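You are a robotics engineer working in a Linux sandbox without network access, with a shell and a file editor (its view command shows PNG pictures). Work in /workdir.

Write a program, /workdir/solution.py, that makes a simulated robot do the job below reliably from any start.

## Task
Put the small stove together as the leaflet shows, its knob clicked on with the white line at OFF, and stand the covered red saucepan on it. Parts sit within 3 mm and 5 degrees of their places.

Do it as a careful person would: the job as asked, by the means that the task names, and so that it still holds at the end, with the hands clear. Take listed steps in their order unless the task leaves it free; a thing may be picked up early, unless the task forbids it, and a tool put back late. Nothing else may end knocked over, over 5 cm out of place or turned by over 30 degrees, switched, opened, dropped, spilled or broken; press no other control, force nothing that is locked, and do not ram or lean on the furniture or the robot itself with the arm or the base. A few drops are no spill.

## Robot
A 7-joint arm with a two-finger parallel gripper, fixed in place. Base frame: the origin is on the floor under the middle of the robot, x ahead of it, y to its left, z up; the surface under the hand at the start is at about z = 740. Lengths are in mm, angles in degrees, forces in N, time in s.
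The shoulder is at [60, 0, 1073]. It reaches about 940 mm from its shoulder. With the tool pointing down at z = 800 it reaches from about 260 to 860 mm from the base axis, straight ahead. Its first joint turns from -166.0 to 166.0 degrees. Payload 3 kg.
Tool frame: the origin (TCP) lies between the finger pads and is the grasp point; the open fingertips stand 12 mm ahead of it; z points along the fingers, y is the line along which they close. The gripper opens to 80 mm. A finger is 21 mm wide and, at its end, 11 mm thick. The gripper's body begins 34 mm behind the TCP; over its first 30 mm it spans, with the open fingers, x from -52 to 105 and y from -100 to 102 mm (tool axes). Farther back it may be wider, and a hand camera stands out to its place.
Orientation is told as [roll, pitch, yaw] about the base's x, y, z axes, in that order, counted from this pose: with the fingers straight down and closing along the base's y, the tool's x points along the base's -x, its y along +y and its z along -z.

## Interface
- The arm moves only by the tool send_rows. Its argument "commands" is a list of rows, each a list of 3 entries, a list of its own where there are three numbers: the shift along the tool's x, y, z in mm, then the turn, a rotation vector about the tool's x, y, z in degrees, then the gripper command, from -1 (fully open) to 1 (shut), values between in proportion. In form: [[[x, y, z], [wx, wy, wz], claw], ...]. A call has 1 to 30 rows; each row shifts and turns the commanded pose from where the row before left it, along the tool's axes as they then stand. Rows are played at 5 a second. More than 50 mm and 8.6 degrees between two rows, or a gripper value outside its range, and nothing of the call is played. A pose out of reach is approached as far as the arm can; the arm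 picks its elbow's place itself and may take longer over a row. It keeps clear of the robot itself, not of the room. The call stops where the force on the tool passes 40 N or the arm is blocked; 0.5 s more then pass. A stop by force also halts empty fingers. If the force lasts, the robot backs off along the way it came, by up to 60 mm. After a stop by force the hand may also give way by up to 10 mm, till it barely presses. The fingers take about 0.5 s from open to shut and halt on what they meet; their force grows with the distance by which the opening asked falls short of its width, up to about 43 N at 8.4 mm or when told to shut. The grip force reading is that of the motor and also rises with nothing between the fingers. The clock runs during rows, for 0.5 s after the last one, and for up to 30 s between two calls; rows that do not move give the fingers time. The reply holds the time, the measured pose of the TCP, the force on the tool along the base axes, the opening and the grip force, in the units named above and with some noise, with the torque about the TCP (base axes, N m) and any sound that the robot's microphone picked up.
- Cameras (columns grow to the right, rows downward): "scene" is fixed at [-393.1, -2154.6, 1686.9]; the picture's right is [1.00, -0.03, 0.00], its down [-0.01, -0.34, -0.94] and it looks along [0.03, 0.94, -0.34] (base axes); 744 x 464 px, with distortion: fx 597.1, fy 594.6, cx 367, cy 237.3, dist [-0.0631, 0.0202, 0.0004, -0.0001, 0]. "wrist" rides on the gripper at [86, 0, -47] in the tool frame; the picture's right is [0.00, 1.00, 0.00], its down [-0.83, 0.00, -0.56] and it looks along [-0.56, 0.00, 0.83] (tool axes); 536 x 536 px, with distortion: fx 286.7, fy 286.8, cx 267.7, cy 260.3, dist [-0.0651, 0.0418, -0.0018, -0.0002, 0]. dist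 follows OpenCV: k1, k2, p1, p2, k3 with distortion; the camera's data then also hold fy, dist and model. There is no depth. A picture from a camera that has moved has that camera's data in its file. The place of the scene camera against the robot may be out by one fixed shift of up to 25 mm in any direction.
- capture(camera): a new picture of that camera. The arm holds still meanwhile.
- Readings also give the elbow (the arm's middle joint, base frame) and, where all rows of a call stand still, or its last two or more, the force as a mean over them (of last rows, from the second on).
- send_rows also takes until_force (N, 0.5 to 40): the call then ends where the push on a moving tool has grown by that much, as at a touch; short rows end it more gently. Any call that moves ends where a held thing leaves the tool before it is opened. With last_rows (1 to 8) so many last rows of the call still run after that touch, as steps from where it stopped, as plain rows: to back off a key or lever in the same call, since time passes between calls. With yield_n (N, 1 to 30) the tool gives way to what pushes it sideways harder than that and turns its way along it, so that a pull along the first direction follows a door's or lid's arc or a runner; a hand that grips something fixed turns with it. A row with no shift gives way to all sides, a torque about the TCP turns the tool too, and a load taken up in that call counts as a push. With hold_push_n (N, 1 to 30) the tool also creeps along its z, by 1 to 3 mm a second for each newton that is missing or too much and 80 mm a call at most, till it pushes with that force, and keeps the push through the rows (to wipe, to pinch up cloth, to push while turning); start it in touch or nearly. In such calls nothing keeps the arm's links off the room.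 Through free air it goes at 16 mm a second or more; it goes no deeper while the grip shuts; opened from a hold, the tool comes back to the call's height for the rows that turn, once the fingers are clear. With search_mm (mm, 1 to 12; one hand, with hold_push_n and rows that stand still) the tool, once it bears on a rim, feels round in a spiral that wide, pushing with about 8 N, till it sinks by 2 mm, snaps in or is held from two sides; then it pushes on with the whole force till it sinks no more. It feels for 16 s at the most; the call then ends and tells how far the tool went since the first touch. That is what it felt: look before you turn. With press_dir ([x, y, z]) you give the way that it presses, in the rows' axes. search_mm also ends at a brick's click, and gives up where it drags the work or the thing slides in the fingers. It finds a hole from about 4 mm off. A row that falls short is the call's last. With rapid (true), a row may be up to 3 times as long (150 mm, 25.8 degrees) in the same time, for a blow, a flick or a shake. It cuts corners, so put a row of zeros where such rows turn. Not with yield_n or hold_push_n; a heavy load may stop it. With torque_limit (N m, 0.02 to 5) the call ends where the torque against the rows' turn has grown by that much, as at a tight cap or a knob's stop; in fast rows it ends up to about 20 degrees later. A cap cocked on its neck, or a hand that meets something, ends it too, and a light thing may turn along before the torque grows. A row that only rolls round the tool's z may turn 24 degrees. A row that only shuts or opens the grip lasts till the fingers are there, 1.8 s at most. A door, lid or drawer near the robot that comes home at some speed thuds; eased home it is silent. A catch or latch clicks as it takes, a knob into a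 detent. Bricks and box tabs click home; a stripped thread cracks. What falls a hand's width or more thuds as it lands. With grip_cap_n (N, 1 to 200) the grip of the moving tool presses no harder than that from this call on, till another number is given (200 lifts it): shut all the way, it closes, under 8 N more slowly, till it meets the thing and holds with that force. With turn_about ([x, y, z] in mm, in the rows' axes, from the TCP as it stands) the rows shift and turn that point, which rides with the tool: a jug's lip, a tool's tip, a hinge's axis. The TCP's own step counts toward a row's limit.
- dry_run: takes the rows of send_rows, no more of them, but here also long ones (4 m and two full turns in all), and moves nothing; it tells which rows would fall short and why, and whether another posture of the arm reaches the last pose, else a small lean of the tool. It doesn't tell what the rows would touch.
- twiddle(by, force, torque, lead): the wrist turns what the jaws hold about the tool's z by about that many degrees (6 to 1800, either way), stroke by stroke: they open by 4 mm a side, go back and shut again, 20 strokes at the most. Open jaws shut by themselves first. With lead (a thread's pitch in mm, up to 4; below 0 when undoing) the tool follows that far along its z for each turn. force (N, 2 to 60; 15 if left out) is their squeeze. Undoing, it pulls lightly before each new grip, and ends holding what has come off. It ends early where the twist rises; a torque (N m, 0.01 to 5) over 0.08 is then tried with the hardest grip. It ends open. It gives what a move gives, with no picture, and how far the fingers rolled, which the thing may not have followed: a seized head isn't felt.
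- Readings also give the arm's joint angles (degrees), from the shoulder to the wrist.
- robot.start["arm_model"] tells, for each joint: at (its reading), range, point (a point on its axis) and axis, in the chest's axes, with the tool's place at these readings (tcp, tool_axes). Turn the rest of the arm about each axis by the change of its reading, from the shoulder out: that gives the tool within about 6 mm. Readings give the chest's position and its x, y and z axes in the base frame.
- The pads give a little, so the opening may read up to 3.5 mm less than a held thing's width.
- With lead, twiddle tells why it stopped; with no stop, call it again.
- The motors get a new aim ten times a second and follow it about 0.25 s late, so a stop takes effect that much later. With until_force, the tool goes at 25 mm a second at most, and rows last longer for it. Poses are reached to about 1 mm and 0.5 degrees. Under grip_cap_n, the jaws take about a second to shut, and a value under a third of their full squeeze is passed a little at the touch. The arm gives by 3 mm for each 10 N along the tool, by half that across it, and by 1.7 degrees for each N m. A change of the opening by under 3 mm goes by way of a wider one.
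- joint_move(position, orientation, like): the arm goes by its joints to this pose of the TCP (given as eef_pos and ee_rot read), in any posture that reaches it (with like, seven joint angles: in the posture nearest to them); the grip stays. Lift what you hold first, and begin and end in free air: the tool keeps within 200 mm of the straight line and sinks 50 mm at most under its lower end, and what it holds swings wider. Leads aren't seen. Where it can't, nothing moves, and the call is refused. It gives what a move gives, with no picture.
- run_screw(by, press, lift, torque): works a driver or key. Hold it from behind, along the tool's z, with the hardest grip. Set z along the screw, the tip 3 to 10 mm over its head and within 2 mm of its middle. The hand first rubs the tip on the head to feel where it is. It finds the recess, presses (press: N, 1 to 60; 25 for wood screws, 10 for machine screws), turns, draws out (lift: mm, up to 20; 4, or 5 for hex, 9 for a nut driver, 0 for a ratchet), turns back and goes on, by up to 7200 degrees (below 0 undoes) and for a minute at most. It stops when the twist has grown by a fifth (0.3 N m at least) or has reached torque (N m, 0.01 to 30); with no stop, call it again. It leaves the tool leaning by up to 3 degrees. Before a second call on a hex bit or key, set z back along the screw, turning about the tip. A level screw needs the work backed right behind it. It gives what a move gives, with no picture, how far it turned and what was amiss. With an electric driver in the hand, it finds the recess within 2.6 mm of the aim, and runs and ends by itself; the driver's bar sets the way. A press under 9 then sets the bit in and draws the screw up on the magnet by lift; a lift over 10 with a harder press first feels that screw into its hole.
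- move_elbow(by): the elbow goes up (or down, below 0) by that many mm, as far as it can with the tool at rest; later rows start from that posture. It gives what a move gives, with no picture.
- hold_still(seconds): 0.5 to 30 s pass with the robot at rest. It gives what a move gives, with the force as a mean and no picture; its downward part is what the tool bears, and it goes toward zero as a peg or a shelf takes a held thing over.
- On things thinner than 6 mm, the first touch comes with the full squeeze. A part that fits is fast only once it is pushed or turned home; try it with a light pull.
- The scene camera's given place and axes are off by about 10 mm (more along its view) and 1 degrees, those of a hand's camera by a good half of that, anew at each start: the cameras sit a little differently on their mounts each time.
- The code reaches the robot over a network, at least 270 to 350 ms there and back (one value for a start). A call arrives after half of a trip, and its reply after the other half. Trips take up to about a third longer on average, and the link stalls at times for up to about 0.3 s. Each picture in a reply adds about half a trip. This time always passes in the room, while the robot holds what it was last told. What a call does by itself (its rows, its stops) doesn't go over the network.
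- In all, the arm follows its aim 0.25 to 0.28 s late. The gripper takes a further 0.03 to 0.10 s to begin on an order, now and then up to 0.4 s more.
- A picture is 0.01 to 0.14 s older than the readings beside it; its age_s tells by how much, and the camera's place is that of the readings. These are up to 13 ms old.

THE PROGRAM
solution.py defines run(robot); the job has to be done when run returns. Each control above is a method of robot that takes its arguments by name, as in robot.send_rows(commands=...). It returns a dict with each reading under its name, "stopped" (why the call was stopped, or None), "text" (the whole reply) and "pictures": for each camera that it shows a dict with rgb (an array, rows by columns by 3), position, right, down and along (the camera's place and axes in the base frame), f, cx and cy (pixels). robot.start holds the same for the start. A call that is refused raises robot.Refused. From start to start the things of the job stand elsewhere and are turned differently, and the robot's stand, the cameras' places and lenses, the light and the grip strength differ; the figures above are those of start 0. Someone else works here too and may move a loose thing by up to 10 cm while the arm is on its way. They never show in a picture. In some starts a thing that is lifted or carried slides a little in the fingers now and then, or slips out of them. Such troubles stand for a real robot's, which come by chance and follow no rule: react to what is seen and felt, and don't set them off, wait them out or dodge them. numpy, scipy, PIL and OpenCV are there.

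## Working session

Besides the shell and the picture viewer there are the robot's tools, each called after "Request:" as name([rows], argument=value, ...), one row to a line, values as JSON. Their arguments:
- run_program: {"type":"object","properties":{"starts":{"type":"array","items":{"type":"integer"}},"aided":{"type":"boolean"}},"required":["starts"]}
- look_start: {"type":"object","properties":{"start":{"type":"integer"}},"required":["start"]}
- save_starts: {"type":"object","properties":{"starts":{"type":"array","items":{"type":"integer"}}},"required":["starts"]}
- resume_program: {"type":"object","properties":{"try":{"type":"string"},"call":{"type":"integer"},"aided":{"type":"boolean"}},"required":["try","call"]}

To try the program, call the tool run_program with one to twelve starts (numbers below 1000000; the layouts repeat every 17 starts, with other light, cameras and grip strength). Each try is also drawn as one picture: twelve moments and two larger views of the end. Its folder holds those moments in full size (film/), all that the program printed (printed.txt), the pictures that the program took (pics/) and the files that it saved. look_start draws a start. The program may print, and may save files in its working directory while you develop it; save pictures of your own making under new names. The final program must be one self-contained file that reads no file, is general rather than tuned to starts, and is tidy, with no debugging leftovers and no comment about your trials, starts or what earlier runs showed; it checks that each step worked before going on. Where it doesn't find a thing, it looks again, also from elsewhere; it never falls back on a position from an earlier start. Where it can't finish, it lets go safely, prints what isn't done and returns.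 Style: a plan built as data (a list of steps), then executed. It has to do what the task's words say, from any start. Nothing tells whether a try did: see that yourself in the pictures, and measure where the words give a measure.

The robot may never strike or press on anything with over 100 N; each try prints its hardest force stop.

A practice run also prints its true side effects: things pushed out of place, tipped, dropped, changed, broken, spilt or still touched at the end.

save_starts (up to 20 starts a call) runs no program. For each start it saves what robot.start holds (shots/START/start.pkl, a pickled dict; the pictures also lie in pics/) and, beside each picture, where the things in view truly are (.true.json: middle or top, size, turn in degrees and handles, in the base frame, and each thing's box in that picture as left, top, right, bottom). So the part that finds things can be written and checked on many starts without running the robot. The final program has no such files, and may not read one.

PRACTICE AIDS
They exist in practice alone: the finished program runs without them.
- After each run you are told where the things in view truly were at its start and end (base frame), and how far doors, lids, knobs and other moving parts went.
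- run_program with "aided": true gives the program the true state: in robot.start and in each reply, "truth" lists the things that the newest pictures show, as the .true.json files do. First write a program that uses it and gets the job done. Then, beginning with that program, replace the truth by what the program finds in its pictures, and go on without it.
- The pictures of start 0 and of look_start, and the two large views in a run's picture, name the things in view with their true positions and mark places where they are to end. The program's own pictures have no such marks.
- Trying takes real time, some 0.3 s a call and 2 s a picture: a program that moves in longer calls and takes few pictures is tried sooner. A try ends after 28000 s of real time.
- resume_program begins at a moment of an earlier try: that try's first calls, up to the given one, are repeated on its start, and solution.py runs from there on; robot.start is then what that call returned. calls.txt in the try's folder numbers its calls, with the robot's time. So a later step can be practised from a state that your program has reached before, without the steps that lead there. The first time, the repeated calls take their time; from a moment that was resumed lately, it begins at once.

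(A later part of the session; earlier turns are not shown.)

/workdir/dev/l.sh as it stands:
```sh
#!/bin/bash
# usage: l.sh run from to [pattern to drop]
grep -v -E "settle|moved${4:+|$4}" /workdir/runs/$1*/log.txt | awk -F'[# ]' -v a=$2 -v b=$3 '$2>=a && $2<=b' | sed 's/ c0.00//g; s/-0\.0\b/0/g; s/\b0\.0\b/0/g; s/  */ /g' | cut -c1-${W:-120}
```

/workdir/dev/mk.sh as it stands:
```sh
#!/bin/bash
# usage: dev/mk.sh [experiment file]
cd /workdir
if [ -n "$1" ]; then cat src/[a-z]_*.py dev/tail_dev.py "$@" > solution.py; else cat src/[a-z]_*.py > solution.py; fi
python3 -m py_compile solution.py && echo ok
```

```bash
cd /workdir; sed -n 1,320p src/g_job.py
```

```text
# ---------------------------------------------------------------- the plan

@dataclass(eq=False)
class Step:
    """Puts a part onto something.

    height is that of the seated part above it, depth how far the part slides in on the way there, heading the
    way it is to point in the stove's frame, snaps whether it has to be pushed home, and inspect whether all that
    is built is looked over afterwards.
    """
    part: str
    onto: str
    height: float
    depth: float
    heading: float = None
    snaps: bool = False
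    inspect: bool = False


PLAN = [
    Step("drip tray", onto="burner tube", height=0.0, depth=22.0),
    Step("burner base", onto="burner tube", height=4.0, depth=18.0),
    Step("flame ring", onto="burner base", height=24.0, depth=6.0),
    Step("burner cap", onto="flame ring", height=14.0, depth=6.0),
    Step("pan support", onto="drip tray", height=0.0, depth=14.0, heading=45.0),
    Step("knob", onto="spindle", height=2.2, depth=12.0, heading=0.0, snaps=True, inspect=True),
    Step("saucepan", onto="pan support", height=64.0, depth=3.0, heading=70.0),
    Step("lid", onto="saucepan", height=62.5, depth=7.0, inspect=True),
]

# Views as (x, y, heading, tilt, distance) in the stove's frame.
SURVEY = [(20, -350, -60, 12, 400), (0, -300, 0, 34, 400), (20, 0, 0, 34, 430), (0, 300, 0, 34, 400),
          (0, 350, 70, 12, 400), (50, 100, 110, 30, 430), (100, 0, 180, 12, 430), (80, -200, 130, 25, 430)]
CLOSE_SURVEY = [(x, y, towards, tilt, 340) for x, towards, tilt, ys in (
    (-120, 150, 10, (-500, -250, 0, 250, 500)), (150, 10, 15, (500, 250, 0, -250, -500))) for y in ys]
# Views of the burner tube with the tool straight down, as (heading, way ahead, height).
TUBE_VIEWS = [(160, 0, 75), (115, 70, 60), (70, -20, 40), (25, 60, 150), (-20, 0, 75), (-60, -20, 40), (-90, 70, 60)]
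SEARCH_ORDER = ("saucepan", "lid", "pan support", "drip tray", "burner base", "flame ring", "knob", "burner cap")
TOLERANCE = 2.9
AIM = 2.2
ATTEMPTS = 12
HOVER = 130.0
REGRASP_COST = 12.0
PINCH_COST = 16.0
SLIDES = ((2.5, 2.5, 2.5, 6, 6, 4), (6, 6, 6, 15, 15, 10), (6, 6, 6, 15, 15, 10))
CLOSE_MATCH = 0.4
GOOD_MATCH = 0.6


def log(*words):
    print(*words)


# ---------------------------------------------------------------- the job

class Job:
    """Knows where the things are, and has the arm look at them and handle them."""

    def __init__(self, robot):
        self.arm = Arm(robot)
        self.stove = None
        self.fixtures = []
        self.places = {}
        self.last_seen = {}
        self.held = None
        self.snapped = set()
        self.failed_grasps = []

    # ------------------------------------------------------------ moving about

    def obstacles(self, *without):
        return self.fixtures + [(SHAPES[name], pose) for name, pose in self.places.items() if name not in without]

    def room(self, tool):
        """The free space round the hand, and what it holds, at this pose."""
        points = [finger_points(round(self.arm.opening))]
        if self.held:
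            name, grasp = self.held
            points.append(apply(inverse(grasp.pose), SHAPES[name].surface(8.0)))
        return clearance(np.vstack([apply(tool, np.vstack(points)), hand_points(tool)]), self.obstacles())

    def travel(self, goal):
        """Goes to the goal on the lowest way that is clear."""
        start = self.arm.pose
        needed = min(25.0, self.room(start) - 2, self.room(goal) - 2)
        routes = [[goal]] if apart(start, goal) < 150 else []
        for lift in (0, 40, 80, 140, 220):
            height = max(start[2, 3], goal[2, 3]) + lift
            routes.append([shift(z=height - end[2, 3]) @ end for end in (start, goal) if height > end[2, 3] + 5] + [goal])
        for route in routes:
            if all(self.room(pose) >= needed for pose in self.arm.through(route, 20.0)):
                return self.arm.move(*route, stride=30.0 if self.held else 45.0)
        raise OutOfReach("there is no clear way for the hand")

    def go_to(self, goal):
        """Travels to the goal, and there sees to it that the arm is in a good posture."""
        with suppress(OutOfReach):
            self.travel(goal)
        if self.arm.contorted():
            with suppress(OutOfReach):
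                self.travel(shift(SHOULDER[0], 0, 1120) @ turn(z=bearing(wrist_of(goal))) @ shift(x=450) @ DOWN)
            if self.arm.pose[2, 3] > 1100:
                self.arm.unwind()
        if apart(self.arm.pose, goal) > 12 or angle_between(self.arm.pose, goal) > 4:
            self.travel(goal)

    def look(self, tool):
        self.go_to(tool)
        return self.arm.picture()

    def look_with(self, tools):
        """Pictures from those of the tool poses that the arm can get to."""
        pictures = []
        for tool in tools:
            with suppress(OutOfReach):
                if self.room(tool) > 20 and self.arm.can_follow(tool):
                    pictures.append(self.look(tool))
        return pictures

    def look_from(self, frame, views):
        return self.look_with([viewpoint(apply(frame, (x, y, 0)), heading(frame) + towards, tilt, distance)
                               for x, y, towards, tilt, distance in views])

    # ------------------------------------------------------------ finding things

    def find_stove(self):
        arm = self.arm
        arm.grip(FULLY_OPEN)
        arm.move(shift(z=max(0.0, 1150 - arm.pose[2, 3])) @ arm.pose)
        pictures = []
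        for azimuths in ((70, 20, -30), (-70, -5, 45, 105)):
            pictures += self.look_from(shift(SHOULDER[0], 0, TABLE),
                                       [(*560 * turn(z=azimuth)[:2, 0], azimuth, 15, 500) for azimuth in azimuths])
            rough = find_board(pictures)
            if rough is not None:
                pictures += self.look_from(rough, SURVEY)
                features = calibrate(pictures, arm.mount)
                self.stove = find_stove(pictures, rough)
            if self.stove is not None:
                break
        else:
            raise Trouble("the stove is not to be seen")
        self.set_stove(self.stove)
        self.fixtures.append(find_leaflet(features, self.stove))
        for name in SEARCH_ORDER:
            self.find_part(name, pictures, self.stove, (270, 600))

    def set_stove(self, stove):
        self.stove = stove
        self.fixtures[:3] = [(box, stove) for box in (STOVE_BODY, STOVE_INLET, WORK_BOARD)]
        self.places.update({"burner tube": stove @ shift(z=DECK), "spindle": stove @ SPINDLE_PLACE})

    def sharpen(self):
        """Looks at the burner tube from all sides, which tells its place and what is left of the camera's error."""
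        tube, top = self.places["burner tube"], UP * TUBE.height
        tools = [tube @ turn(z=yaw) @ shift(ahead, 0, TUBE.height + height) @ DOWN for yaw, ahead, height in TUBE_VIEWS]
        fits = [(picture, fit(TUBE, tube, [picture], (2, 2, 1, 0, 0, 0))) for picture in self.look_with(tools)]
        sightings = [(picture, apply(result.pose, top)) for picture, result in fits if result.score > CLOSE_MATCH]
        if len(sightings) < 3:
            raise Trouble("the burner tube is not where it was seen")
        tube = shift(*recalibrate(sightings, self.arm.mount, apply(tube, top)) - top)
        spindle = tube @ turn(z=heading(self.stove)) @ shift(z=-DECK) @ SPINDLE_PLACE
        pictures = self.look_from(spindle, [(0, 0, towards, 30, 130) for towards in (-60, 30)])
        result = fit(SPINDLE, spindle, pictures, (2, 2, 0.5, 0, 0, 0))
        log("sharpen", result, inverse(spindle) @ result.pose)
        self.set_stove(stove_frame(tube, result.pose if result.score > CLOSE_MATCH else spindle))
        log("stove", self.stove)

    def find_part(self, name, pictures, area, half_size, levels=(-3.0,)):
        results = [result for level in levels
                   for result in search(PARTS[name], pictures, area @ shift(z=level), half_size, self.obstacles())]
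        results = [result for result in results if convincing(result)]
        if results:
            self.places[name] = max(results, key=merit).pose
            log("found", name, max(results, key=merit), inverse(self.stove) @ self.places[name])

    def lose(self, name):
        if name in self.places:
            self.last_seen[name] = self.places.pop(name)

    def find_again(self, step):
        """Looks for a part round the place where it was seen last, and then everywhere."""
        name = step.part
        levels = (-3.0, DECK + 2, self.seats(step)[0][2, 3] - BOARD)
        self.arm.grip(FULLY_OPEN)
        if name in self.last_seen:
            area = shift(*self.last_seen[name][:2, 3], BOARD) @ turn(z=heading(self.stove))
            pictures = self.look_from(area, [(0, 0, -20, 25, 380), (0, 0, 70, 15, 380), (0, 0, 160, 20, 380)])
            self.find_part(name, pictures, area, (170, 170), levels)
        for views in (CLOSE_SURVEY, SURVEY):
            if name not in self.places:
                self.find_part(name, self.look_from(self.stove, views), self.stove, (350, 700), levels)
        if name not in self.places:
            raise Trouble(f"the {name} is not to be seen")

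    def ground(self, place):
        """The height of the stove's deck, the board or the table at a place."""
        spot = apply(inverse(self.stove), place[:3, 3])
        return max([TABLE] + [BOARD + box.high[2] for box in (STOVE_BODY, WORK_BOARD) if box.excess(spot)[:2].max() < 0])

    def measure(self, name, guess, pictures, spread):
        """The pose of a part that is expected near the guess; None if the last picture belies that.

        Unless the pictures speak against it, the part stands level and, if it is loose, on the ground.
        """
        part, screens = PARTS[name], self.obstacles(name)
        result = examine(part, guess, pictures[-1:], spread, screens)
        if result.points >= 30 and not borne_out(result):
            log("  measure", name, "last only", result, inverse(guess) @ result.pose)
            return None
        if len(pictures) > 1:
            joint = examine(part, result.pose, pictures, spread, screens)
            result, pictures = (joint, pictures) if joint.score > 0.8 * result.score else (result, pictures[-1:])
        if not tumbled(result.pose):
            level = levelled(part.shape, result.pose)
            sight = apply(level, UP * part.shape.height) - pictures[-1].eye
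            drop = self.ground(level) - level[2, 3]
            loose = abs(drop) < 4 and all(apart(level, self.places[post]) > 20 for post in ("burner tube", "spindle"))
            level = shift(*loose * drop * sight / sight[2]) @ level
            result = max(examine(part, level, pictures, (1.5, 1.5, 0.2 if loose else 1, 0, 0, 4), screens), result, key=merit)
        log("  measure", name, len(pictures), result, inverse(guess) @ result.pose, round(lean(result.pose), 1))
        return result.pose if result.score > 0.3 else None

    def remeasure(self, name, pictures, tilt, least_points):
        """Measures anew a thing that should not have moved, provided that enough of it shows.  Returns the fit."""
        spreads = ((1.2, 1.2, 0.7, tilt, tilt, 1.5), (4, 4, 4 * tilt, 6 * tilt, 6 * tilt, 8))
        result = fit_widening(SHAPES[name], self.places[name], pictures, spreads, self.obstacles(name))
        log("  remeasure", name, result, inverse(self.places[name]) @ result.pose)
        if result.points > least_points and result.score > CLOSE_MATCH:
            self.places[name] = result.pose
        return result

    # ------------------------------------------------------------ choosing grasps and places

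    def true_seat(self, step):
        """Where the step's part sits on a stove that is put together without any play."""
        below = next((self.true_seat(other) for other in PLAN if other.part == step.onto), self.places.get(step.onto))
        return shift(*below[:3, 3] + UP * step.height) @ turn(z=heading(self.stove) + (step.heading or 0.0))

    def seats(self, step):
        """The poses in which to put the step's part: on what is below it, drawn towards its true seat."""
        seat = self.true_seat(step)
        offset = (self.places.get(step.onto, seat)[:3, 3] - seat[:3, 3]) * [1, 1, 0]
        seat = shift(*offset - unit(offset) * min(0.8, np.linalg.norm(offset) / 2)) @ seat
        return [seat @ turn(z=yaw) for yaw in np.arange(0, 360, SHAPES[step.part].period or 15)]

    def sits(self, step, within):
        """Whether the part was in its place when it was last measured."""
        if step.part not in self.places or step.onto not in self.places:
            return False
        place, period = self.places[step.part], SHAPES[step.part].period
        error = inverse(self.true_seat(step)) @ place
        off = max(np.hypot(*error[:2, 3]), np.hypot(*(place - self.places[step.onto])[:2, 3]))
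        twisted = abs(wrap(heading(error), period)) if period else 0.0
        return max(off, abs(error[2, 3])) < within and max(lean(error), twisted) < within * 5 / 3

    def free_places(self, name):
        """Poses in which a part would stand clear of all else: on the board or, if it is small, on the stove's deck."""
        shape, others = SHAPES[name], self.obstacles(name)

        def space(spot):
            gaps = [apart(spot, pose) - SHAPES[other].span for other, pose in self.places.items()]
            return min(STOVE_BODY.distance(apply(inverse(self.stove), spot[:3, 3])), *gaps, 130) - 0.02 * stretch(spot @ DOWN)

        spots = [self.stove @ shift(x, y) for x in range(-170, 71, 30) for y in range(-360, 361, 30)
                 if max(abs(x + 30) - 185, abs(y) - 420) < -shape.radius - 15]
        spots = sorted(spots, key=space)[-6:] + [self.stove @ shift(-122, y, DECK) for y in (20, 85) if name in PINCHES]
        places = [spot @ turn(z=yaw) for spot in spots for yaw in range(0, 360, 30)]
        return [place for place in places if clearance(apply(shift(z=15) @ place, shape.surface(10.0)), others) > 10]

    def suitable(self, name, places, grasp):
        """Yields (cost, place) for the places where a part can be put down from this grasp, the best first."""
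        others = self.obstacles(name)
        return ranked(places, lambda place: strain(grasp.tool(place)),
                      lambda place: crowding(shift(z=2) @ grasp.tool(place), grasp.width + 6, others))

    def grasp_options(self, step):
        """Yields (cost, grasp) for the ways to take hold of the step's part, the best first."""
        name = step.part
        place, others, seats = self.places[name], self.obstacles(name), self.seats(step)

        def own_cost(grasp):
            tool = grasp.tool(place)
            failures = sum(3.0 * (apart(tool, failed) < 15 and angle_between(tool, failed) < 25)
                           + 1.5 * (np.linalg.norm(wrist_of(tool) - wrist_of(failed)) < 25) for failed in self.failed_grasps)
            return grasp.cost + strain(tool) + failures

        def room_cost(grasp):
            return crowding(grasp.tool(place), grasp.opening, others)

        def way_cost(grasp):
            return 0.0 if reachable(grasp.tool(place, HOVER)) and way_room(grasp, place, others) > LEAST_ROOM else np.inf

        def seat_cost(grasp):
            return min(REGRASP_COST, next(self.suitable(name, seats if grasp.firm else [], grasp), [np.inf])[0])

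        plain = ranked(GRASPS[name], own_cost, room_cost, way_cost, seat_cost)
        yield from islice(takewhile(lambda option: option[0] < PINCH_COST, plain), 20)
        tight = [(PINCH_COST + own_cost(grasp) + room_cost(grasp) + way_cost(grasp), grasp)
                 for grasp in (pinches(name, place, others) if name in PINCHES else ())]
        rest = sorted([*tight, *islice(plain, 10)], key=lambda option: option[0])
        yield from takewhile(lambda option: option[0] < np.inf, rest)

    def choose_grasp(self, step):
        place = self.places[step.part]
        for cost, grasp in self.grasp_options(step):
            if self.arm.can_follow(grasp.tool(place, HOVER), grasp.tool(place)):
                log("grasp", step.part, round(cost, 2), place @ grasp.pose @ DOWN, grasp.width, grasp.firm)
                return grasp
        raise Trouble(f"the hand cannot get at the {step.part}")

    def gets_shut_in(self, step):
        """Whether the parts of the earlier steps, once built up, leave the hand too little room at this one."""
        later = copy(self)
        later.places = {**self.places, **{other.part: self.true_seat(other) for other in PLAN[:PLAN.index(step)]}}
        cost = next(later.grasp_options(step), [np.inf])[0]
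        return cost > PINCH_COST and next(self.grasp_options(step), [np.inf])[0] < cost - 2
```

```bash
cd /workdir; sed -n 321,620p src/g_job.py; cat src/z_run.py; cat dev/tail_dev.py
```

```text
    def choose_place(self, places, most=np.inf):
        """The best of the places for the held part that the arm can get to; None if there is none."""
        name, grasp = self.held
        for cost, place in islice(self.suitable(name, places, grasp), 10):
            if cost < most and self.arm.can_follow(grasp.tool(place, HOVER), grasp.tool(place)):
                return place
        return None

    # ------------------------------------------------------------ handling

    def still_suits(self, name, grasp, expected):
        """Whether a grasp that was chosen for the expected pose of a part suits the pose last measured."""
        place, others = self.places[name], self.obstacles(name)
        return (apart(place, expected) < 5 and angle_between(place, expected) < 8 and stretch(grasp.tool(place)) < 716.5
                and way_room(grasp, place, others) > min(2.5, way_room(grasp, expected, others) - 1))

    def hover(self, step):
        """Brings the hand over the step's part, choosing the grasp anew while closer looks speak against it.

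        Returns the grasp and the pictures taken.
        """
        name, pictures = step.part, []
        self.arm.grip(FULLY_OPEN)
        for _ in range(4):
            grasp, expected = self.choose_grasp(step), self.places[name]
            pictures.append(self.look(grasp.tool(expected, HOVER)))
            spread, screens = (3, 3, 1.5, 4, 4, 6), self.obstacles(name)
            if SHAPES[name] is KNOB or fit(SHAPES[name], expected, pictures[-1:], spread, screens).score < GOOD_MATCH:
                self.places[name] = identify(PARTS[name], expected, pictures[-1:], screens).pose
            place = self.confirm(name, pictures, spread)
            if self.still_suits(name, grasp, expected):
                self.arm.move(grasp.tool(place, 55), stride=12.0)
                pictures.append(self.arm.picture())
                self.confirm(name, pictures, (2, 2, 1.5, 4, 4, 4))
                if self.still_suits(name, grasp, expected):
                    return grasp, pictures
        raise Trouble(f"the hand has no room at the {name}")

    def approach(self, step):
        """Brings the open fingers round the step's part, checking on the way that it is still there."""
        name, arm = step.part, self.arm
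        if name not in self.places:
            self.find_again(step)
        grasp, pictures = self.hover(step)
        place = self.places[name]
        arm.grip(grasp.opening)
        arm.move(grasp.tool(place, 25), stride=5.0, until_force=8)
        arm.settle(grasp.tool(place, 25))
        stopped = arm.follow([grasp.tool(place)], 2.5, until_force=5)
        log("  at grasp", stopped and stopped[:18], inverse(grasp.tool(place)) @ arm.pose)
        if not stopped and not arm.leaning:
            arm.settle(grasp.tool(place), until_force=5)
        if arm.leaning or apart(arm.pose, grasp.tool(place)) > 3:
            self.failed_grasps.append(grasp.tool(place))
            raise Trouble(f"the hand met something on its way to the {name}")
        self.confirm(name, pictures + [arm.picture()], (1.5, 1.5, 1, 2, 2, 2))
        return grasp

    def confirm(self, name, pictures, spread):
        place = self.measure(name, self.places[name], pictures, spread)
        if place is None:
            self.lose(name)
            raise Trouble(f"the {name} is not where it was")
        self.places[name] = place
        return place

    def pick(self, step):
        name, arm = step.part, self.arm
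        grasp = self.approach(step)
        tool = arm.pose
        arm.grip(0)
        log("  gripped", arm.opening, arm.force, inverse(tool) @ arm.pose)
        if not grasp.fits(arm.opening):
            self.failed_grasps.append(tool)
            raise Trouble(f"the fingers did not close on the {name}")
        self.held = (name, replace(grasp, pose=inverse(self.places.pop(name)) @ tool))
        arm.move(shift(z=25) @ tool, stride=5.0)
        arm.move(shift(z=HOVER) @ tool, stride=25.0)
        self.look_at_held()

    def look_at_held(self, strict=True):
        """Takes a picture and sees in it whether the part has shifted in the fingers.  If strict, it has to show."""
        name, grasp = self.held
        if not grasp.fits(self.arm.opening):
            raise Trouble(f"the {name} has left the fingers")
        picture = self.arm.picture()
        guess, spots = picture.tool @ inverse(grasp.pose), SHAPES[name].surface(8.0)
        result = fit_widening(SHAPES[name], guess, [picture], SLIDES, self.obstacles())
        result.colour = colour_match(PARTS[name], result.pose, [picture], ())
        log("  held", name, result, inverse(guess) @ result.pose)
        before, after = (picture.project(apply(pose, spots)) for pose in (guess, result.pose))
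        slid = np.linalg.norm(after - before, axis=1)[picture.shows(before)].mean() > (3.0 if name in PINCHES else 1.0)
        if borne_out(result) or result.score > (0.46 if slid else 0.36):
            if slid:
                self.held = (name, replace(grasp, pose=inverse(result.pose) @ picture.tool))
            picture.carried = [(SHAPES[name], result.pose)]
        elif strict and grasp.firm:
            raise Trouble(f"the {name} is not in the fingers as it was")
        return picture

    def over(self, place, height):
        return shift(z=height) @ place @ self.held[1].pose

    def lower(self, place, depth):
        """Lowers the held part into a place until it touches down."""
        self.arm.move(self.over(place, depth + 6), stride=5.0, until_force=6)
        self.look_at_held(strict=False)
        self.arm.settle(self.over(place, depth + 6))
        stopped = self.arm.follow([self.over(place, -6)], 1.2, until_force=4)
        log("  down", stopped and stopped[:18], self.arm.force, inverse(place) @ self.arm.pose @ inverse(self.held[1].pose))

    def height_over(self, place):
        return (self.arm.pose - self.over(place, 0))[2, 3]

    def press_home(self, step, seat):
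        """Pushes the held part on until it is heard to click.

        If it comes down on the top of its spindle, the hand feels for that.  If it sticks half way, the hand turns it a little.
        """
        arm = self.arm
        for twist in (0, 4, -4, 8, -8):
            arm.sounds, place = "", seat @ turn(z=twist)
            self.lower(place, step.depth)
            if self.height_over(place) > 0.75 * step.depth:
                arm.feel_for_hole()
                log("  felt", arm.sounds, arm.force, inverse(seat) @ arm.pose @ inverse(self.held[1].pose))
                if self.height_over(place) < 0.75 * step.depth:
                    name, grasp = self.held
                    self.held = (name, replace(grasp, pose=inverse(shift(z=self.height_over(place)) @ place) @ arm.pose))
            for force in (10, 13, 16, 20):
                if not arm.heard_click() and self.height_over(place) < 5.5:
                    arm.follow([self.over(place, -8)], 0.7, until_force=force)
                    log("  press", arm.sounds, arm.force, inverse(seat) @ arm.pose @ inverse(self.held[1].pose))
            if arm.heard_click():
                self.snapped.add(step.part)
                return
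            if not self.held[1].fits(arm.opening):
                break
        raise Trouble(f"the {step.part} did not click on")

    def set_in(self, step, seat):
        """Lowers the held part onto its seat, shifting it a little if it comes down on a rim."""
        for offset in (np.zeros(3), *1.4 * around(4)):
            self.lower(shift(*offset) @ seat, step.depth)
            if not self.held[1].fits(self.arm.opening):
                raise Trouble(f"the {step.part} has left the fingers")
            if abs(self.height_over(seat)) < 3.5:
                return
        raise Trouble(f"the {step.part} did not go into its place")

    def let_go(self):
        """Opens the fingers, draws back and measures where the part has come to lie."""
        (name, grasp), arm = self.held, self.arm
        place = self.places[name] = arm.pose @ inverse(grasp.pose)
        self.held = None
        arm.grip(min(grasp.opening, grasp.width + 10))
        arm.move(grasp.tool(place, 25), stride=5.0)
        arm.move(grasp.tool(place, 55), stride=15.0)
        arm.grip(FULLY_OPEN)
        pictures = [arm.picture(), self.look(grasp.tool(place, HOVER))]
        if not grasp.firm:
            self.places[name] = identify(PARTS[name], upright(place), pictures, self.obstacles(name)).pose
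        self.confirm(name, pictures, (2, 2, 2, 3, 3, 3))

    def set_aside(self):
        place = self.choose_place(self.free_places(self.held[0]))
        if place is None:
            raise Trouble(f"there is no room to put the {self.held[0]} down")
        self.travel(self.over(place, 60))
        self.lower(place, 20)
        self.let_go()

    def put_on(self, step):
        arm = self.arm
        seat = self.choose_place(self.seats(step), PINCH_COST) if self.held[1].firm else None
        if seat is None:
            return self.set_aside()
        aside = unit(self.over(seat, 0)[:3, 0] * [1, 1, 0])
        pictures = []
        for back, height in ((50, 70), (20, 35)):
            view = self.over(seat, step.depth + height)
            self.go_to(shift(*-aside * back) @ view if arm.can_follow(shift(*-aside * back) @ view) else view)
            pictures.append(self.look_at_held())
        self.remeasure(step.onto, pictures, 0.3, 60)
        if any(other.part == step.onto and not self.sits(other, TOLERANCE) for other in PLAN):
            raise Trouble(f"the {step.onto} has shifted")
        seat = shift(*self.seats(step)[0][:3, 3] - seat[:3, 3]) @ seat
        (self.press_home if step.snaps else self.set_in)(step, seat)
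        self.let_go()
        log("  seated", inverse(self.true_seat(step)) @ self.places[step.part])

    def recover(self):
        """After a mishap, gets the hand into free air and takes stock of what it holds."""
        arm = self.arm
        if self.held and not self.held[1].fits(arm.opening):
            name, grasp = self.held
            self.last_seen[name] = arm.pose @ inverse(grasp.pose)
            self.held = None
        if not self.held:
            arm.grip(arm.opening + 10)
        if self.room(arm.pose) < 35:
            if arm.follow([shift(z=25) @ arm.pose], 5.0, until_force=15) and self.held:
                with suppress(Trouble):
                    self.let_go()
            arm.follow([shift(z=45) @ arm.pose], 15.0)

    # ------------------------------------------------------------ carrying out the plan

    def on_burner(self, name):
        return name in self.places and np.hypot(*(self.places[name] - self.stove)[:2, 3]) < 40

    def inspect(self):
        """Looks over what is built, from three sides."""
        built = [step.part for step in PLAN if self.on_burner(step.part) or step.part in self.snapped]
        if self.held or not built:
            return
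        self.arm.grip(FULLY_OPEN)
        top = max(self.places[name][2, 3] + SHAPES[name].top for name in built)
        pictures = self.look_from(shift(z=top - BOARD - 30) @ self.stove,
                                  [(-40, -25, towards, 38, 240) for towards in (100, 20, -70)])
        for name in reversed(built):
            result = self.remeasure(name, pictures, 1.0, 120)
            if result.points > 120 and result.score < 0.25 and name not in self.snapped:
                self.lose(name)

    def fetch_out(self, step):
        """Moves the step's part to a free place."""
        if not self.held:
            self.pick(step)
        self.set_aside()

    def advance(self, step, tries):
        """Makes one try at the step, or first takes off a part that covers its place."""
        covers = [other for other in PLAN[PLAN.index(step) + 1:] if self.on_burner(other.part) and not step.snaps]
        if self.held and (self.held[0] != step.part or tries % 3 == 0):
            self.set_aside()
        elif covers:
            self.fetch_out(covers[-1])
        else:
            if not self.held:
                self.pick(step)
            self.put_on(step)
            if step.inspect:
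                self.inspect()

    def attempt(self, action, *arguments):
        """Runs the action and tidies up after a mishap.  Returns whether it went through."""
        try:
            action(*arguments)
            return True
        except Trouble as trouble:
            log(f"TROUBLE {trouble}")
            with suppress(Trouble):
                self.recover()
                self.inspect()
            return False

    def carry_out(self, plan):
        """Always works at the first step that is not done."""
        for step in plan:
            if step.part in PINCHES and step.part in self.places and self.gets_shut_in(step):
                any(self.attempt(self.fetch_out, step) for _ in range(3))
        tries, done = Counter(), set()
        while True:
            done = {step for step in plan if self.sits(step, AIM if step not in done and tries[step] < 3 else TOLERANCE)}
            step = next((step for step in plan if step not in done and step.part not in self.snapped), None)
            if step is None:
                return
            if tries[step] == ATTEMPTS:
                raise Trouble(f"the {step.part} could not be put in its place")
            tries[step] += 1
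            log("STEP", step.part, tries[step])
            self.attempt(self.advance, step, tries[step])

    def withdraw(self):
        """Puts down what is still held and takes the hand well clear."""
        if self.held:
            self.attempt(self.set_aside)
        with suppress(Trouble):
            if self.held:
                self.arm.follow([shift(z=TABLE - self.arm.pose[2, 3]) @ self.arm.pose], 4.0, until_force=4)
                self.let_go()
        with suppress(Trouble):
            self.arm.follow([shift(z=max(0.0, 1120 - self.arm.pose[2, 3])) @ self.arm.pose], 25.0)


def run(robot):
    job = Job(robot)
    try:
        job.find_stove()
        job.sharpen()
        job.carry_out(PLAN)
    except Trouble as trouble:
        print(f"Stopped: {trouble}.")
    job.withdraw()
    left = [step.part for step in PLAN if job.stove is None or not job.sits(step, TOLERANCE)]
    print(f"Not in place: {', '.join(left)}." if left else "The stove is put together and the covered saucepan stands on it.")


# ================= development only
import pickle, time, traceback
np.set_printoptions(precision=2, suppress=True, linewidth=200)
def _fmt(w):
    if isinstance(w, Fit): return f"[s{w.score:.2f} c{w.colour:.2f} n{w.points}]"
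    if isinstance(w, np.ndarray) and w.shape == (4, 4): return f"({' '.join(f'{v:.1f}' for v in w[:3,3])}|{' '.join(f'{v:.1f}' for v in rotation_vector(w))})"
    if isinstance(w, np.ndarray): return "[" + " ".join(f"{v:.1f}" for v in w) + "]"
    return str(w)[:400]
CALLS = [0]; ARM = []; TRUTH = {}
def log(*words): print(f"#{CALLS[0]}", *map(_fmt, words))
class Counting:
    def __init__(s, r): s._r = r; s.start = r.start; s.Refused = r.Refused
    def __getattr__(s, n):
        def f(**k):
            CALLS[0] += 1
            r = getattr(s._r, n)(**k)
            for t in r.get("truth") or []:
                if "centre" in t: TRUTH[t["name"]] = t
            if n == "send_rows":
                extra = " | ".join(l for l in r["text"].split("\n") if l.split(":")[0] not in ("time", "eef_pos", "ee_rot", "contact_force", "moment", "grip_width", "gripper_force", "joint angles", "elbow", "chest position", "chest axes", "joints allow a turn about the tool's z of", "mean force"))
                ARM.append(f"#{CALLS[0]} {len(k['commands'])}r {r['eef_pos']} {r['ee_rot']} F{r['contact_force']} w{r['grip_width']} q{r['joint angles']} {extra[:300]}")
                open("arm.txt", "w").write("\n".join(ARM) + "\n")
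            return r
        return f
def dump(job, tag):
    pickle.dump(dict(stove=job.stove, leaflet=[(f[0].low, f[0].high, f[1]) for f in job.fixtures[3:]], places=job.places, held=None, error=job.arm.mount.error, claw=job.arm.claw, calls=CALLS[0]), open(f"state_{CALLS[0]}.pkl", "wb"))
    log("state", tag)
def load(job, path):
    d = pickle.load(open(path, "rb"))
    job.stove, job.places, job.held, job.arm.mount.error, job.arm.claw = d["stove"], d["places"], d["held"], d["error"], d["claw"]
    job.fixtures = [(box, job.stove) for box in (STOVE_BODY, STOVE_INLET, WORK_BOARD)] + [(Box(*zip(a, b)), p) for a, b, p in d["leaflet"]]
    CALLS[0] = d["calls"]
def tries(job, f, *a):
    for k in range(3):
        try: return f(*a)
        except Trouble as t:
            log('TROUBLE', t)
            if job.held: raise
            job.arm.grip(job.arm.opening+10); job.arm.move(shift(z=60) @ job.arm.pose); job.arm.grip(80)
FITS = []
_measure = Job.measure
def _recording(self, name, guess, pictures, spread, *more, **k):
    r = _measure(self, name, guess, pictures, spread, *more, **k)
    FITS.append(dict(call=CALLS[0], name=name, guess=guess, spread=spread, pose=r, pics=[(p.stated[:3, 3], p.opening) for p in pictures], error=self.arm.mount.error))
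    pickle.dump(FITS, open("fits.pkl", "wb"))
    return r
Job.measure = _recording
```

```bash
cd /workdir; ls runs/029_start13 | head -30; ls runs/029_start13/pics | wc -l; cat runs/029_start13/printed.txt; df -h . | tail -1; nproc; free -g | head -2; dev/mk.sh dev/full.py
```

```text
arm.txt
calls.txt
film
film.png
fits.pkl
log.txt
pics
printed.txt
solution.py
256
#236 TROUBLE the knob is not where it was
#389 TROUBLE the arm was stopped: stopped in row 2: the held thing left the tool; the commanded pose is now the measured one
The stove is put together and the covered saucepan stands on it.
cpu 135
tray 1.1/0 | base 0.5/0 | ring 0.5/0 | cap 1.1/0 | support 0.5/0/0d | knob 0.5/0/-1d | saucepan 1.5/0/0d | lid 1.1/0
/dev/vda        252G  2.5G   79G   3% /
2
               total        used        free      shared  buff/cache   available
Mem:               3           0           3           0           0           3
ok
```

Request:
run_program(starts=[18,24,26,32], aided=true)

```text
start 18: the program ran to its end; ended at 712 s after 376 calls; force stops 0; side effects: none; picture: runs/030_start18/film.png
truly, at the start (base frame, mm): small steel stove middle [637.0, 8.0, 794.0], turned -90.0 degrees; drip tray middle [552.0, 246.0, 753.0], turned 90.0 degrees; burner base middle [664.0, -409.0, 760.0], turned -67.0 degrees; brass flame ring middle [781.0, -363.0, 756.0], turned 9.0 degrees; burner cap middle [584.0, 356.0, 754.0], turned -79.0 degrees; small pan support middle [722.0, 345.0, 778.0], turned 100.0 degrees; red saucepan middle [552.0, -259.0, 787.0], turned -90.0 degrees; red saucepan lid middle [722.0, -204.0, 764.0], turned 90.0 degrees; stove knob middle [854.0, 25.0, 754.0], turned 99.0 degrees; white work board middle [632.0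, 18.0, 743.0], turned -90.0 degrees
truly, at the end (base frame, mm): small steel stove middle [637.0, 8.0, 794.0], turned -90.0 degrees; drip tray middle [662.0, 19.0, 828.0], turned 29.0 degrees; burner base middle [663.0, 18.0, 840.0], turned -39.0 degrees; brass flame ring middle [663.0, 18.0, 859.0], turned 34.0 degrees; small pan support middle [662.0, 19.0, 853.0], turned 90.0 degrees; red saucepan middle [682.0, 72.0, 926.0], turned 69.0 degrees; red saucepan lid middle [662.0, 18.0, 967.0], turned -165.0 degrees; stove knob middle [539.0, -64.0, 837.0], turned -87.0 degrees; white work board middle [632.0, 18.0, 743.0], turned -90.0 degrees
#140 TROUBLE the arm was stopped: stopped in row 2: the held thing left the tool; the commanded pose is now the measured one
The stove is put together and the covered saucepan stands on it.
cpu 138
tray 1.1/0 | base 1.5/0 | ring 1.5/0 | cap 1.5/0 | support 1.1/0/0d | knob 0.5/0/3d | saucepan 0.3/0/-1d | lid 0.5/0

start 24: the program ran to its end; ended at 621 s after 338 calls; force stops 0; side effects: none; picture: runs/030_start24/film.png
truly, at the start (base frame, mm): small steel stove middle [592.0, -42.0, 794.0], turned -90.0 degrees; drip tray middle [506.0, 195.0, 753.0], turned 90.0 degrees; burner base middle [754.0, -469.0, 758.0], turned -60.0 degrees; brass flame ring middle [671.0, -441.0, 756.0], turned 6.0 degrees; small pan support middle [599.0, 403.0, 777.0], turned 78.0 degrees; red saucepan middle [525.0, -310.0, 787.0], turned -94.0 degrees; red saucepan lid middle [677.0, -254.0, 764.0], turned 90.0 degrees; white work board middle [587.0, -32.0, 743.0], turned -90.0 degrees
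truly, at the end (base frame, mm): small steel stove middle [591.0, -42.0, 794.0], turned -90.0 degrees; drip tray middle [616.0, -31.0, 828.0], turned 29.0 degrees; burner base middle [617.0, -33.0, 840.0], turned -136.0 degrees; brass flame ring middle [617.0, -34.0, 859.0], turned 36.0 degrees; small pan support middle [618.0, -32.0, 853.0], turned 0.0 degrees; red saucepan middle [637.0, 22.0, 926.0], turned 69.0 degrees; red saucepan lid middle [618.0, -32.0, 967.0], turned 180.0 degrees; stove knob middle [493.0, -114.0, 837.0], turned -90.0 degrees; white work board middle [587.0, -32.0, 743.0], turned -90.0 degrees; leaflet middle [901.0, 11.0, 873.0], turned -86.0 degrees
The stove is put together and the covered saucepan stands on it.
cpu 115
tray 1.1/0 | base 1.8/0 | ring 2.5/0 | cap 1.1/0 | support 2.5/0/0d | knob 0.5/0/0d | saucepan 0.7/0/-1d | lid 2.5/0

start 26: the program ran to its end; ended at 744 s after 408 calls; force stops 0; side effects: none; picture: runs/030_start26/film.png
truly, at the start (base frame, mm): small steel stove middle [477.0, -35.0, 794.0], turned -91.0 degrees; drip tray middle [374.0, 232.0, 753.0], turned -167.0 degrees; burner base middle [496.0, -249.0, 761.0], turned -85.0 degrees; brass flame ring middle [667.0, -479.0, 750.0], turned -22.0 degrees; burner cap middle [300.0, 390.0, 754.0], turned -134.0 degrees; small pan support middle [595.0, 334.0, 778.0], turned 88.0 degrees; red saucepan middle [348.0, -378.0, 787.0], turned -78.0 degrees; red saucepan lid middle [623.0, -278.0, 764.0], turned 73.0 degrees; stove knob middle [627.0, 153.0, 760.0], turned -74.0 degrees; white work board middle [472.0, -25.0, 743.0], turned -91.0 degrees
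truly, at the end (base frame, mm): small steel stove middle [477.0, -35.0, 794.0], turned -91.0 degrees; drip tray middle [502.0, -24.0, 828.0], turned 133.0 degrees; burner base middle [502.0, -26.0, 840.0], turned -100.0 degrees; brass flame ring middle [503.0, -27.0, 859.0], turned -52.0 degrees; small pan support middle [502.0, -26.0, 853.0], turned 90.0 degrees; red saucepan middle [524.0, 27.0, 926.0], turned 69.0 degrees; red saucepan lid middle [504.0, -26.0, 967.0], turned 88.0 degrees; stove knob middle [378.0, -106.0, 837.0], turned -91.0 degrees; white work board middle [472.0, -25.0, 743.0], turned -91.0 degrees
#305 TROUBLE the saucepan is not in the fingers as it was
#309 TROUBLE the saucepan is not in the fingers as it was
#345 TROUBLE the saucepan is not in the fingers as it was
The stove is put together and the covered saucepan stands on it.
cpu 134
tray 1.5/0 | base 0.7/0 | ring 2.1/0 | cap 2.1/0 | support 0.7/0/1d | knob 1.0/0/0d | saucepan 2.3/0/0d | lid 2.4/0

start 32: the program ran to its end; ended at 721 s after 375 calls; force stops 0; side effects: none; picture: runs/030_start32/film.png
truly, at the start (base frame, mm): small steel stove middle [469.0, 356.0, 794.0], turned -45.0 degrees; drip tray middle [194.0, 473.0, 753.0], turned -168.0 degrees; burner base middle [776.0, 99.0, 761.0], turned -178.0 degrees; brass flame ring middle [920.0, 182.0, 750.0], turned 153.0 degrees; small pan support middle [267.0, 734.0, 777.0], turned -18.0 degrees; red saucepan middle [597.0, 107.0, 787.0], turned -45.0 degrees; red saucepan lid middle [733.0, 280.0, 764.0], turned -166.0 degrees; stove knob middle [563.0, 575.0, 754.0], turned -47.0 degrees; white work board middle [458.0, 360.0, 743.0], turned -45.0 degrees
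truly, at the end (base frame, mm): small steel stove middle [469.0, 356.0, 794.0], turned -45.0 degrees; drip tray middle [480.0, 381.0, 828.0], turned 117.0 degrees; burner base middle [480.0, 381.0, 840.0], turned -148.0 degrees; brass flame ring middle [480.0, 381.0, 859.0], turned 47.0 degrees; small pan support middle [479.0, 382.0, 853.0], turned -45.0 degrees; red saucepan middle [455.0, 433.0, 926.0], turned 115.0 degrees; red saucepan lid middle [480.0, 381.0, 967.0], turned -62.0 degrees; stove knob middle [450.0, 236.0, 837.0], turned -45.0 degrees; white work board middle [458.0, 360.0, 743.0], turned -45.0 degrees
#308 TROUBLE the lid is not where it was
The stove is put together and the covered saucepan stands on it.
cpu 134
tray 1.0/0 | base 1.0/0 | ring 1.0/0 | cap 1.0/0 | support 1.6/0/0d | knob 0.6/0/0d | saucepan 0.3/0/0d | lid 1.0/0
```

```bash
cd /workdir; for s in 24 26; do echo == $s; grep -E "seated|remeasure|stove|STEP|TROUBLE|recal" runs/030_start$s/log.txt | cut -c1-150; done
```

```text
== 24
#57 recal [-0.6 -1.0 0.4 -0.1 0.1 -0.0 -0.5 0.2 -0.0] [0.1 0.2 -0.1 -0.3 -0.0 0.3 0.2 0.2 -0.1 -0.1 0.2 -0.3 -0.2 0.1 -0.0 0.1 -0.1 0.2 -0.2 0.1 -0.0]
#63 stove (617.5 -32.2 746.0|0.0 0.0 0.0)
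#63 STEP drip tray 1
#84   remeasure burner tube [s0.65 c0.00 n186] (-0.2 0.0 0.2|-0.0 -0.0 -0.0)
#94   seated (0.2 0.9 -0.0|0.0 -0.2 -59.9)
#94 STEP burner base 1
#116   remeasure burner tube [s0.78 c0.00 n225] (0.3 -0.1 0.1|-0.0 -0.0 0.0)
#126   seated (0.9 -0.2 0.2|0.0 -0.0 -75.2)
#126 STEP flame ring 1
#148   remeasure burner base [s0.68 c0.00 n689] (-0.1 -0.3 -0.1|-0.0 -0.1 0.0)
#158   seated (0.7 -1.7 -0.6|0.0 -0.0 30.0)
#158 STEP burner cap 1
#179   remeasure flame ring [s0.68 c0.00 n608] (-0.1 0.2 -0.0|0.0 -0.1 0.0)
#189   seated (-0.1 -1.4 0.8|-0.0 0.0 -15.3)
#189 STEP pan support 1
#211   remeasure drip tray [s0.51 c0.00 n624] (-0.2 0.2 -0.3|0.0 0.1 -0.0)
#222   seated (1.7 -0.4 -0.4|0.2 -0.3 -90.1)
#222 STEP knob 1
#243   remeasure spindle [s0.73 c0.00 n181] (-0.5 0.0 0.3|-0.0 -0.0 -0.0)
#253   seated (-0.0 0.1 0.0|0.3 0.2 1.4)
#263   remeasure knob [s0.76 c0.00 n326] (0.5 0.0 -0.2|0.2 0.1 0.1)
#263   remeasure pan support [s0.77 c0.00 n2013] (0.1 -0.1 0.1|-0.2 0.0 -0.1)
#263   remeasure burner cap [s0.88 c0.00 n152] (-0.2 0.3 -0.4|-0.1 -0.0 0.0)
#263   remeasure flame ring [s0.64 c0.00 n379] (0.0 0.2 0.2|0.1 0.3 0.0)
#263   remeasure burner base [s0.66 c0.00 n197] (0.4 0.1 -0.2|-0.1 0.0 0.0)
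#263   remeasure drip tray [s0.77 c0.00 n931] (0.1 -0.3 0.3|0.0 0.0 0.0)
#263 STEP saucepan 1
#285   remeasure pan support [s0.76 c0.00 n1077] (-0.1 -0.1 -0.1|0.1 0.1 0.1)
#295   seated (1.0 0.1 -0.3|-0.1 -0.1 -0.9)
#295 STEP lid 1
#317   remeasure saucepan [s0.80 c0.00 n390] (0.1 -0.6 -0.1|-0.2 -0.3 -0.1)
#327   seated (1.6 0.5 0.5|-0.0 -0.0 90.0)
#337   remeasure lid [s0.78 c0.00 n507] (-0.1 -0.0 0.1|-0.2 0.1 0.0)
#337   remeasure saucepan [s0.63 c0.00 n345] (-0.0 0.0 -0.0|0.5 0.6 0.1)
#337   remeasure knob [s0.77 c0.00 n241] (0.2 -0.1 0.0|0.1 0.0 0.1)
#337   remeasure pan support [s0.71 c0.00 n1029] (0.2 0.2 0.3|0.1 -0.1 0.1)
#337   remeasure burner cap [s0.00 c0.00 n0] (0.0 -0.0 0.0|0.0 -0.0 0.0)
#337   remeasure flame ring [s0.00 c0.00 n0] (0.0 -0.0 0.0|0.0 0.0 0.0)
#337   remeasure burner base [s0.00 c0.00 n0] (0.0 0.0 0.0|-0.0 0.0 -0.0)
#337   remeasure drip tray [s0.70 c0.00 n577] (0.3 0.0 0.0|0.2 -0.4 0.0)
== 26
#56 recal [-0.4 -0.1 -1.0 -0.1 0.1 -0.1 -0.3 -0.0 -0.1] [-0.1 0.6 -0.1 -0.2 0.2 0.1 -0.3 0.1 -0.1 -0.4 0.2 -0.1 0.1 0.1 0.1 0.1 -0.4 0.2 0.2 0.3 -0.1]
#62 stove (502.1 -25.9 746.0|0.0 0.0 -0.5)
#62 STEP drip tray 1
#89   remeasure burner tube [s0.59 c0.00 n222] (0.1 0.1 0.1|-0.0 -0.1 -0.0)
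#100   seated (-0.1 0.7 -0.4|-0.0 -0.1 -60.2)
#100 STEP burner base 1
#128   remeasure burner tube [s0.61 c0.00 n385] (-0.1 -0.5 0.4|-0.1 0.0 0.0)
#138   seated (0.3 -0.6 -0.4|0.0 -0.0 -15.0)
#138 STEP flame ring 1
#162   remeasure burner base [s0.66 c0.00 n664] (0.1 0.2 -0.2|0.1 -0.1 -0.0)
#174   seated (1.1 -0.9 -0.8|0.0 -0.0 -30.0)
#174 STEP burner cap 1
#195   remeasure flame ring [s0.56 c0.00 n630] (0.0 -0.1 0.0|0.2 -0.1 0.0)
#207   seated (1.3 -0.9 -1.0|0.0 -0.0 -60.1)
#207 STEP pan support 1
#230   remeasure drip tray [s0.43 c0.00 n615] (-0.3 0.1 -0.2|-0.0 -0.0 -0.0)
#242   seated (0.2 -0.5 -0.9|-0.1 -0.2 0.2)
#242 STEP knob 1
#265   remeasure spindle [s0.54 c0.00 n187] (0.2 -0.2 0.1|-0.0 -0.0 -0.0)
#275   seated (-0.1 0.4 -0.9|-0.4 0.3 -1.7)
#285   remeasure knob [s0.65 c0.00 n348] (-0.0 -0.0 0.7|-0.0 -0.2 0.5)
#285   remeasure pan support [s0.63 c0.00 n2095] (-0.3 0.1 -0.0|0.0 0.2 -0.1)
#285   remeasure burner cap [s0.81 c0.00 n171] (-0.2 -0.6 0.7|-0.3 0.0 0.0)
#285   remeasure flame ring [s0.54 c0.00 n423] (-0.4 0.1 -0.1|-0.4 0.5 0.0)
#285   remeasure burner base [s0.61 c0.00 n221] (-0.3 0.2 0.2|-0.1 0.4 0.0)
#285   remeasure drip tray [s0.66 c0.00 n938] (0.0 -0.2 0.7|0.2 0.1 0.0)
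#285 STEP saucepan 1
#305 TROUBLE the saucepan is not in the fingers as it was
#305 STEP saucepan 2
#309 TROUBLE the saucepan is not in the fingers as it was
#309 STEP saucepan 3
#322 STEP saucepan 4
#345 TROUBLE the saucepan is not in the fingers as it was
#345 STEP saucepan 5
#352   remeasure pan support [s0.67 c0.00 n836] (0.5 0.1 -0.3|-0.0 0.0 -0.1)
#363   seated (0.5 -2.0 -0.6|-0.1 -0.1 -0.3)
#363 STEP lid 1
#386   remeasure saucepan [s0.73 c0.00 n325] (0.1 -0.3 -0.2|-0.2 -0.1 -0.1)
#397   seated (1.9 -0.3 -0.2|0.0 -0.0 15.1)
#407   remeasure lid [s0.67 c0.00 n525] (-0.0 0.1 0.3|-0.1 -0.3 0.0)
#407   remeasure saucepan [s0.57 c0.00 n360] (-0.2 -0.0 0.1|0.2 0.5 0.3)
#407   remeasure knob [s0.63 c0.00 n262] (0.4 -0.0 0.1|-0.0 -0.2 -0.0)
#407   remeasure pan support [s0.60 c0.00 n1035] (-0.2 -0.2 0.4|0.1 -0.3 0.1)
#407   remeasure burner cap [s0.00 c0.00 n0] (0.0 0.0 0.0|0.0 -0.0 -0.0)
#407   remeasure flame ring [s0.00 c0.00 n0] (0.0 -0.0 0.0|0.0 -0.0 -0.0)
#407   remeasure burner base [s0.00 c0.00 n0] (0.0 -0.0 0.0|0.0 -0.0 -0.0)
#407   remeasure drip tray [s0.58 c0.00 n585] (0.2 0.3 0.2|0.2 -0.2 0.0)
```

```bash
cd /workdir; W=150 dev/l.sh 030_start26 285 363; cat dev/v.py | head -40
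```

```text
#285 remeasure knob [s0.65 n348] (0 0 0.7|0 -0.2 0.5)
#285 remeasure pan support [s0.63 n2095] (-0.3 0.1 0|0 0.2 -0.1)
#285 remeasure burner cap [s0.81 n171] (-0.2 -0.6 0.7|-0.3 0 0)
#285 remeasure flame ring [s0.54 n423] (-0.4 0.1 -0.1|-0.4 0.5 0)
#285 remeasure burner base [s0.61 n221] (-0.3 0.2 0.2|-0.1 0.4 0)
#285 remeasure drip tray [s0.66 n938] (0 -0.2 0.7|0.2 0.1 0)
#285 STEP saucepan 1
#287 grasp saucepan 0.58 (364.9 -270.2 803.1|-3.3 1.0 -28.1) 4.8 True
#289 measure saucepan 1 [s0.76 c0.02 n469] (-0.2 -0.3 0.7|0.3 0.1 0.2) 0.3
#291 measure saucepan 2 [s0.68 c0.09 n827] (0.3 0 0|0.1 -0.1 0) 0.3
#294 at grasp None (0.9 1.0 -0.2|0 0.1 -0.1)
#297 measure saucepan 3 [s0.63 c0.09 n963] (0.1 0 -0.1|0 0 0) 0.3
#298 gripped 4.5 [0.1 -0.9 0.9] (-0.2 -0.1 -0.2|0.2 0 -0.1)
#301 held saucepan [s0.52 n103] (-0.6 -0.1 2.3|0.4 -1.4 0)
#305 held saucepan [s0.46 n108] (-0.4 0.1 -0.4|0.2 0.4 0)
#305 TROUBLE the saucepan is not in the fingers as it was
#305 STEP saucepan 2
#309 held saucepan [s0.44 n108] (-0.3 0.2 -0.3|0.3 0.2 0)
#309 TROUBLE the saucepan is not in the fingers as it was
#309 STEP saucepan 3
#313 held saucepan [s0.41 n104] (0.2 -0.3 0|0.1 0 0)
#315 down stopped in row 22: [-0.2 0.4 -1.8] (0.7 -2.0 3.8|-0.1 -0.6 0)
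#322 measure saucepan 2 [s0.62 c0.99 n831] (-0.4 0.4 -4.0|0 0.3 -0.3) 0.3
#322 STEP saucepan 4
#324 grasp saucepan 0.53 (367.1 233.9 803.5|-2.7 -3.2 99.2) 4.8 True
#326 measure saucepan 1 [s0.71 c1.00 n449] (0.2 0.3 -0.1|0.1 0 0) 0.3
#328 measure saucepan 2 [s0.63 c1.00 n791] (-0.2 0 0.3|0 0.1 0) 0.1
#332 at grasp None (0.2 0.5 1.3|-0.3 -0.3 0)
#334 measure saucepan 3 [s0.58 c1.00 n927] (0.1 0 0|0 -0.1 0) 0.2
#335 gripped 4.9 [-1.0 0.6 -0.4] (0 0 0|0 0 0)
#338 held saucepan [s0.49 n104] (-0.8 -0.1 3.5|1.2 -1.6 0)
#342 held saucepan [s0.44 n105] (-0.1 0.1 -0.4|0 0.2 0)
#345 held saucepan [s0.46 n105] (-0.1 -0.1 -0.5|-0.1 0.3 0)
#345 TROUBLE the saucepan is not in the fingers as it was
#345 STEP saucepan 5
#349 held saucepan [s0.47 n105] (-0.1 0.1 0|0 0 0)
#352 held saucepan [s0.48 n104] (-0.1 0 -0.9|-0.2 0.5 0)
#352 remeasure pan support [s0.67 n836] (0.5 0.1 -0.3|0 0 -0.1)
#354 held saucepan [s0.44 n107] (0.4 0 -0.1|-0.1 -0.1 0)
#356 down stopped in row 8: [0 -0.1 -1.5] (0.4 -1.2 3.3|0 -0.2 -0.1)
#363 measure saucepan 2 [s0.69 c1.00 n785] (0 -0.6 -3.9|-0.2 0.1 -0.2) 0.2
#363 seated (0.5 -2.0 -0.6|-0.1 -0.1 -0.3)
#363 STEP lid 1
"""usage: v.py run width cols call... : overlays of the fits made at these calls"""
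exec(open('/workdir/dev/lib.py').read())
F=runfits(sys.argv[1]); w=float(sys.argv[2]); cols=int(sys.argv[3]); ims=[]
for c in sys.argv[4:]:
    raw=c.endswith('r'); c=int(c.rstrip('r'))
    f=[f for f in F if f['call']==c][-1]; pose=f['pose'] if f['pose'] is not None else f['guess']; sh=SHAPES[f['name']]
    im=overlay(f['load']()[-1],[] if raw else [(sh,pose)],apply(pose,[0,0,sh.top/2]),w,min(400,1600//cols))
    cv2.putText(im,f"{c} {f['name']} {'' if f['pose'] is not None else 'NONE'}",(3,14),0,.5,(255,255,0),1); ims.append(im)
save(ims,cols)
```

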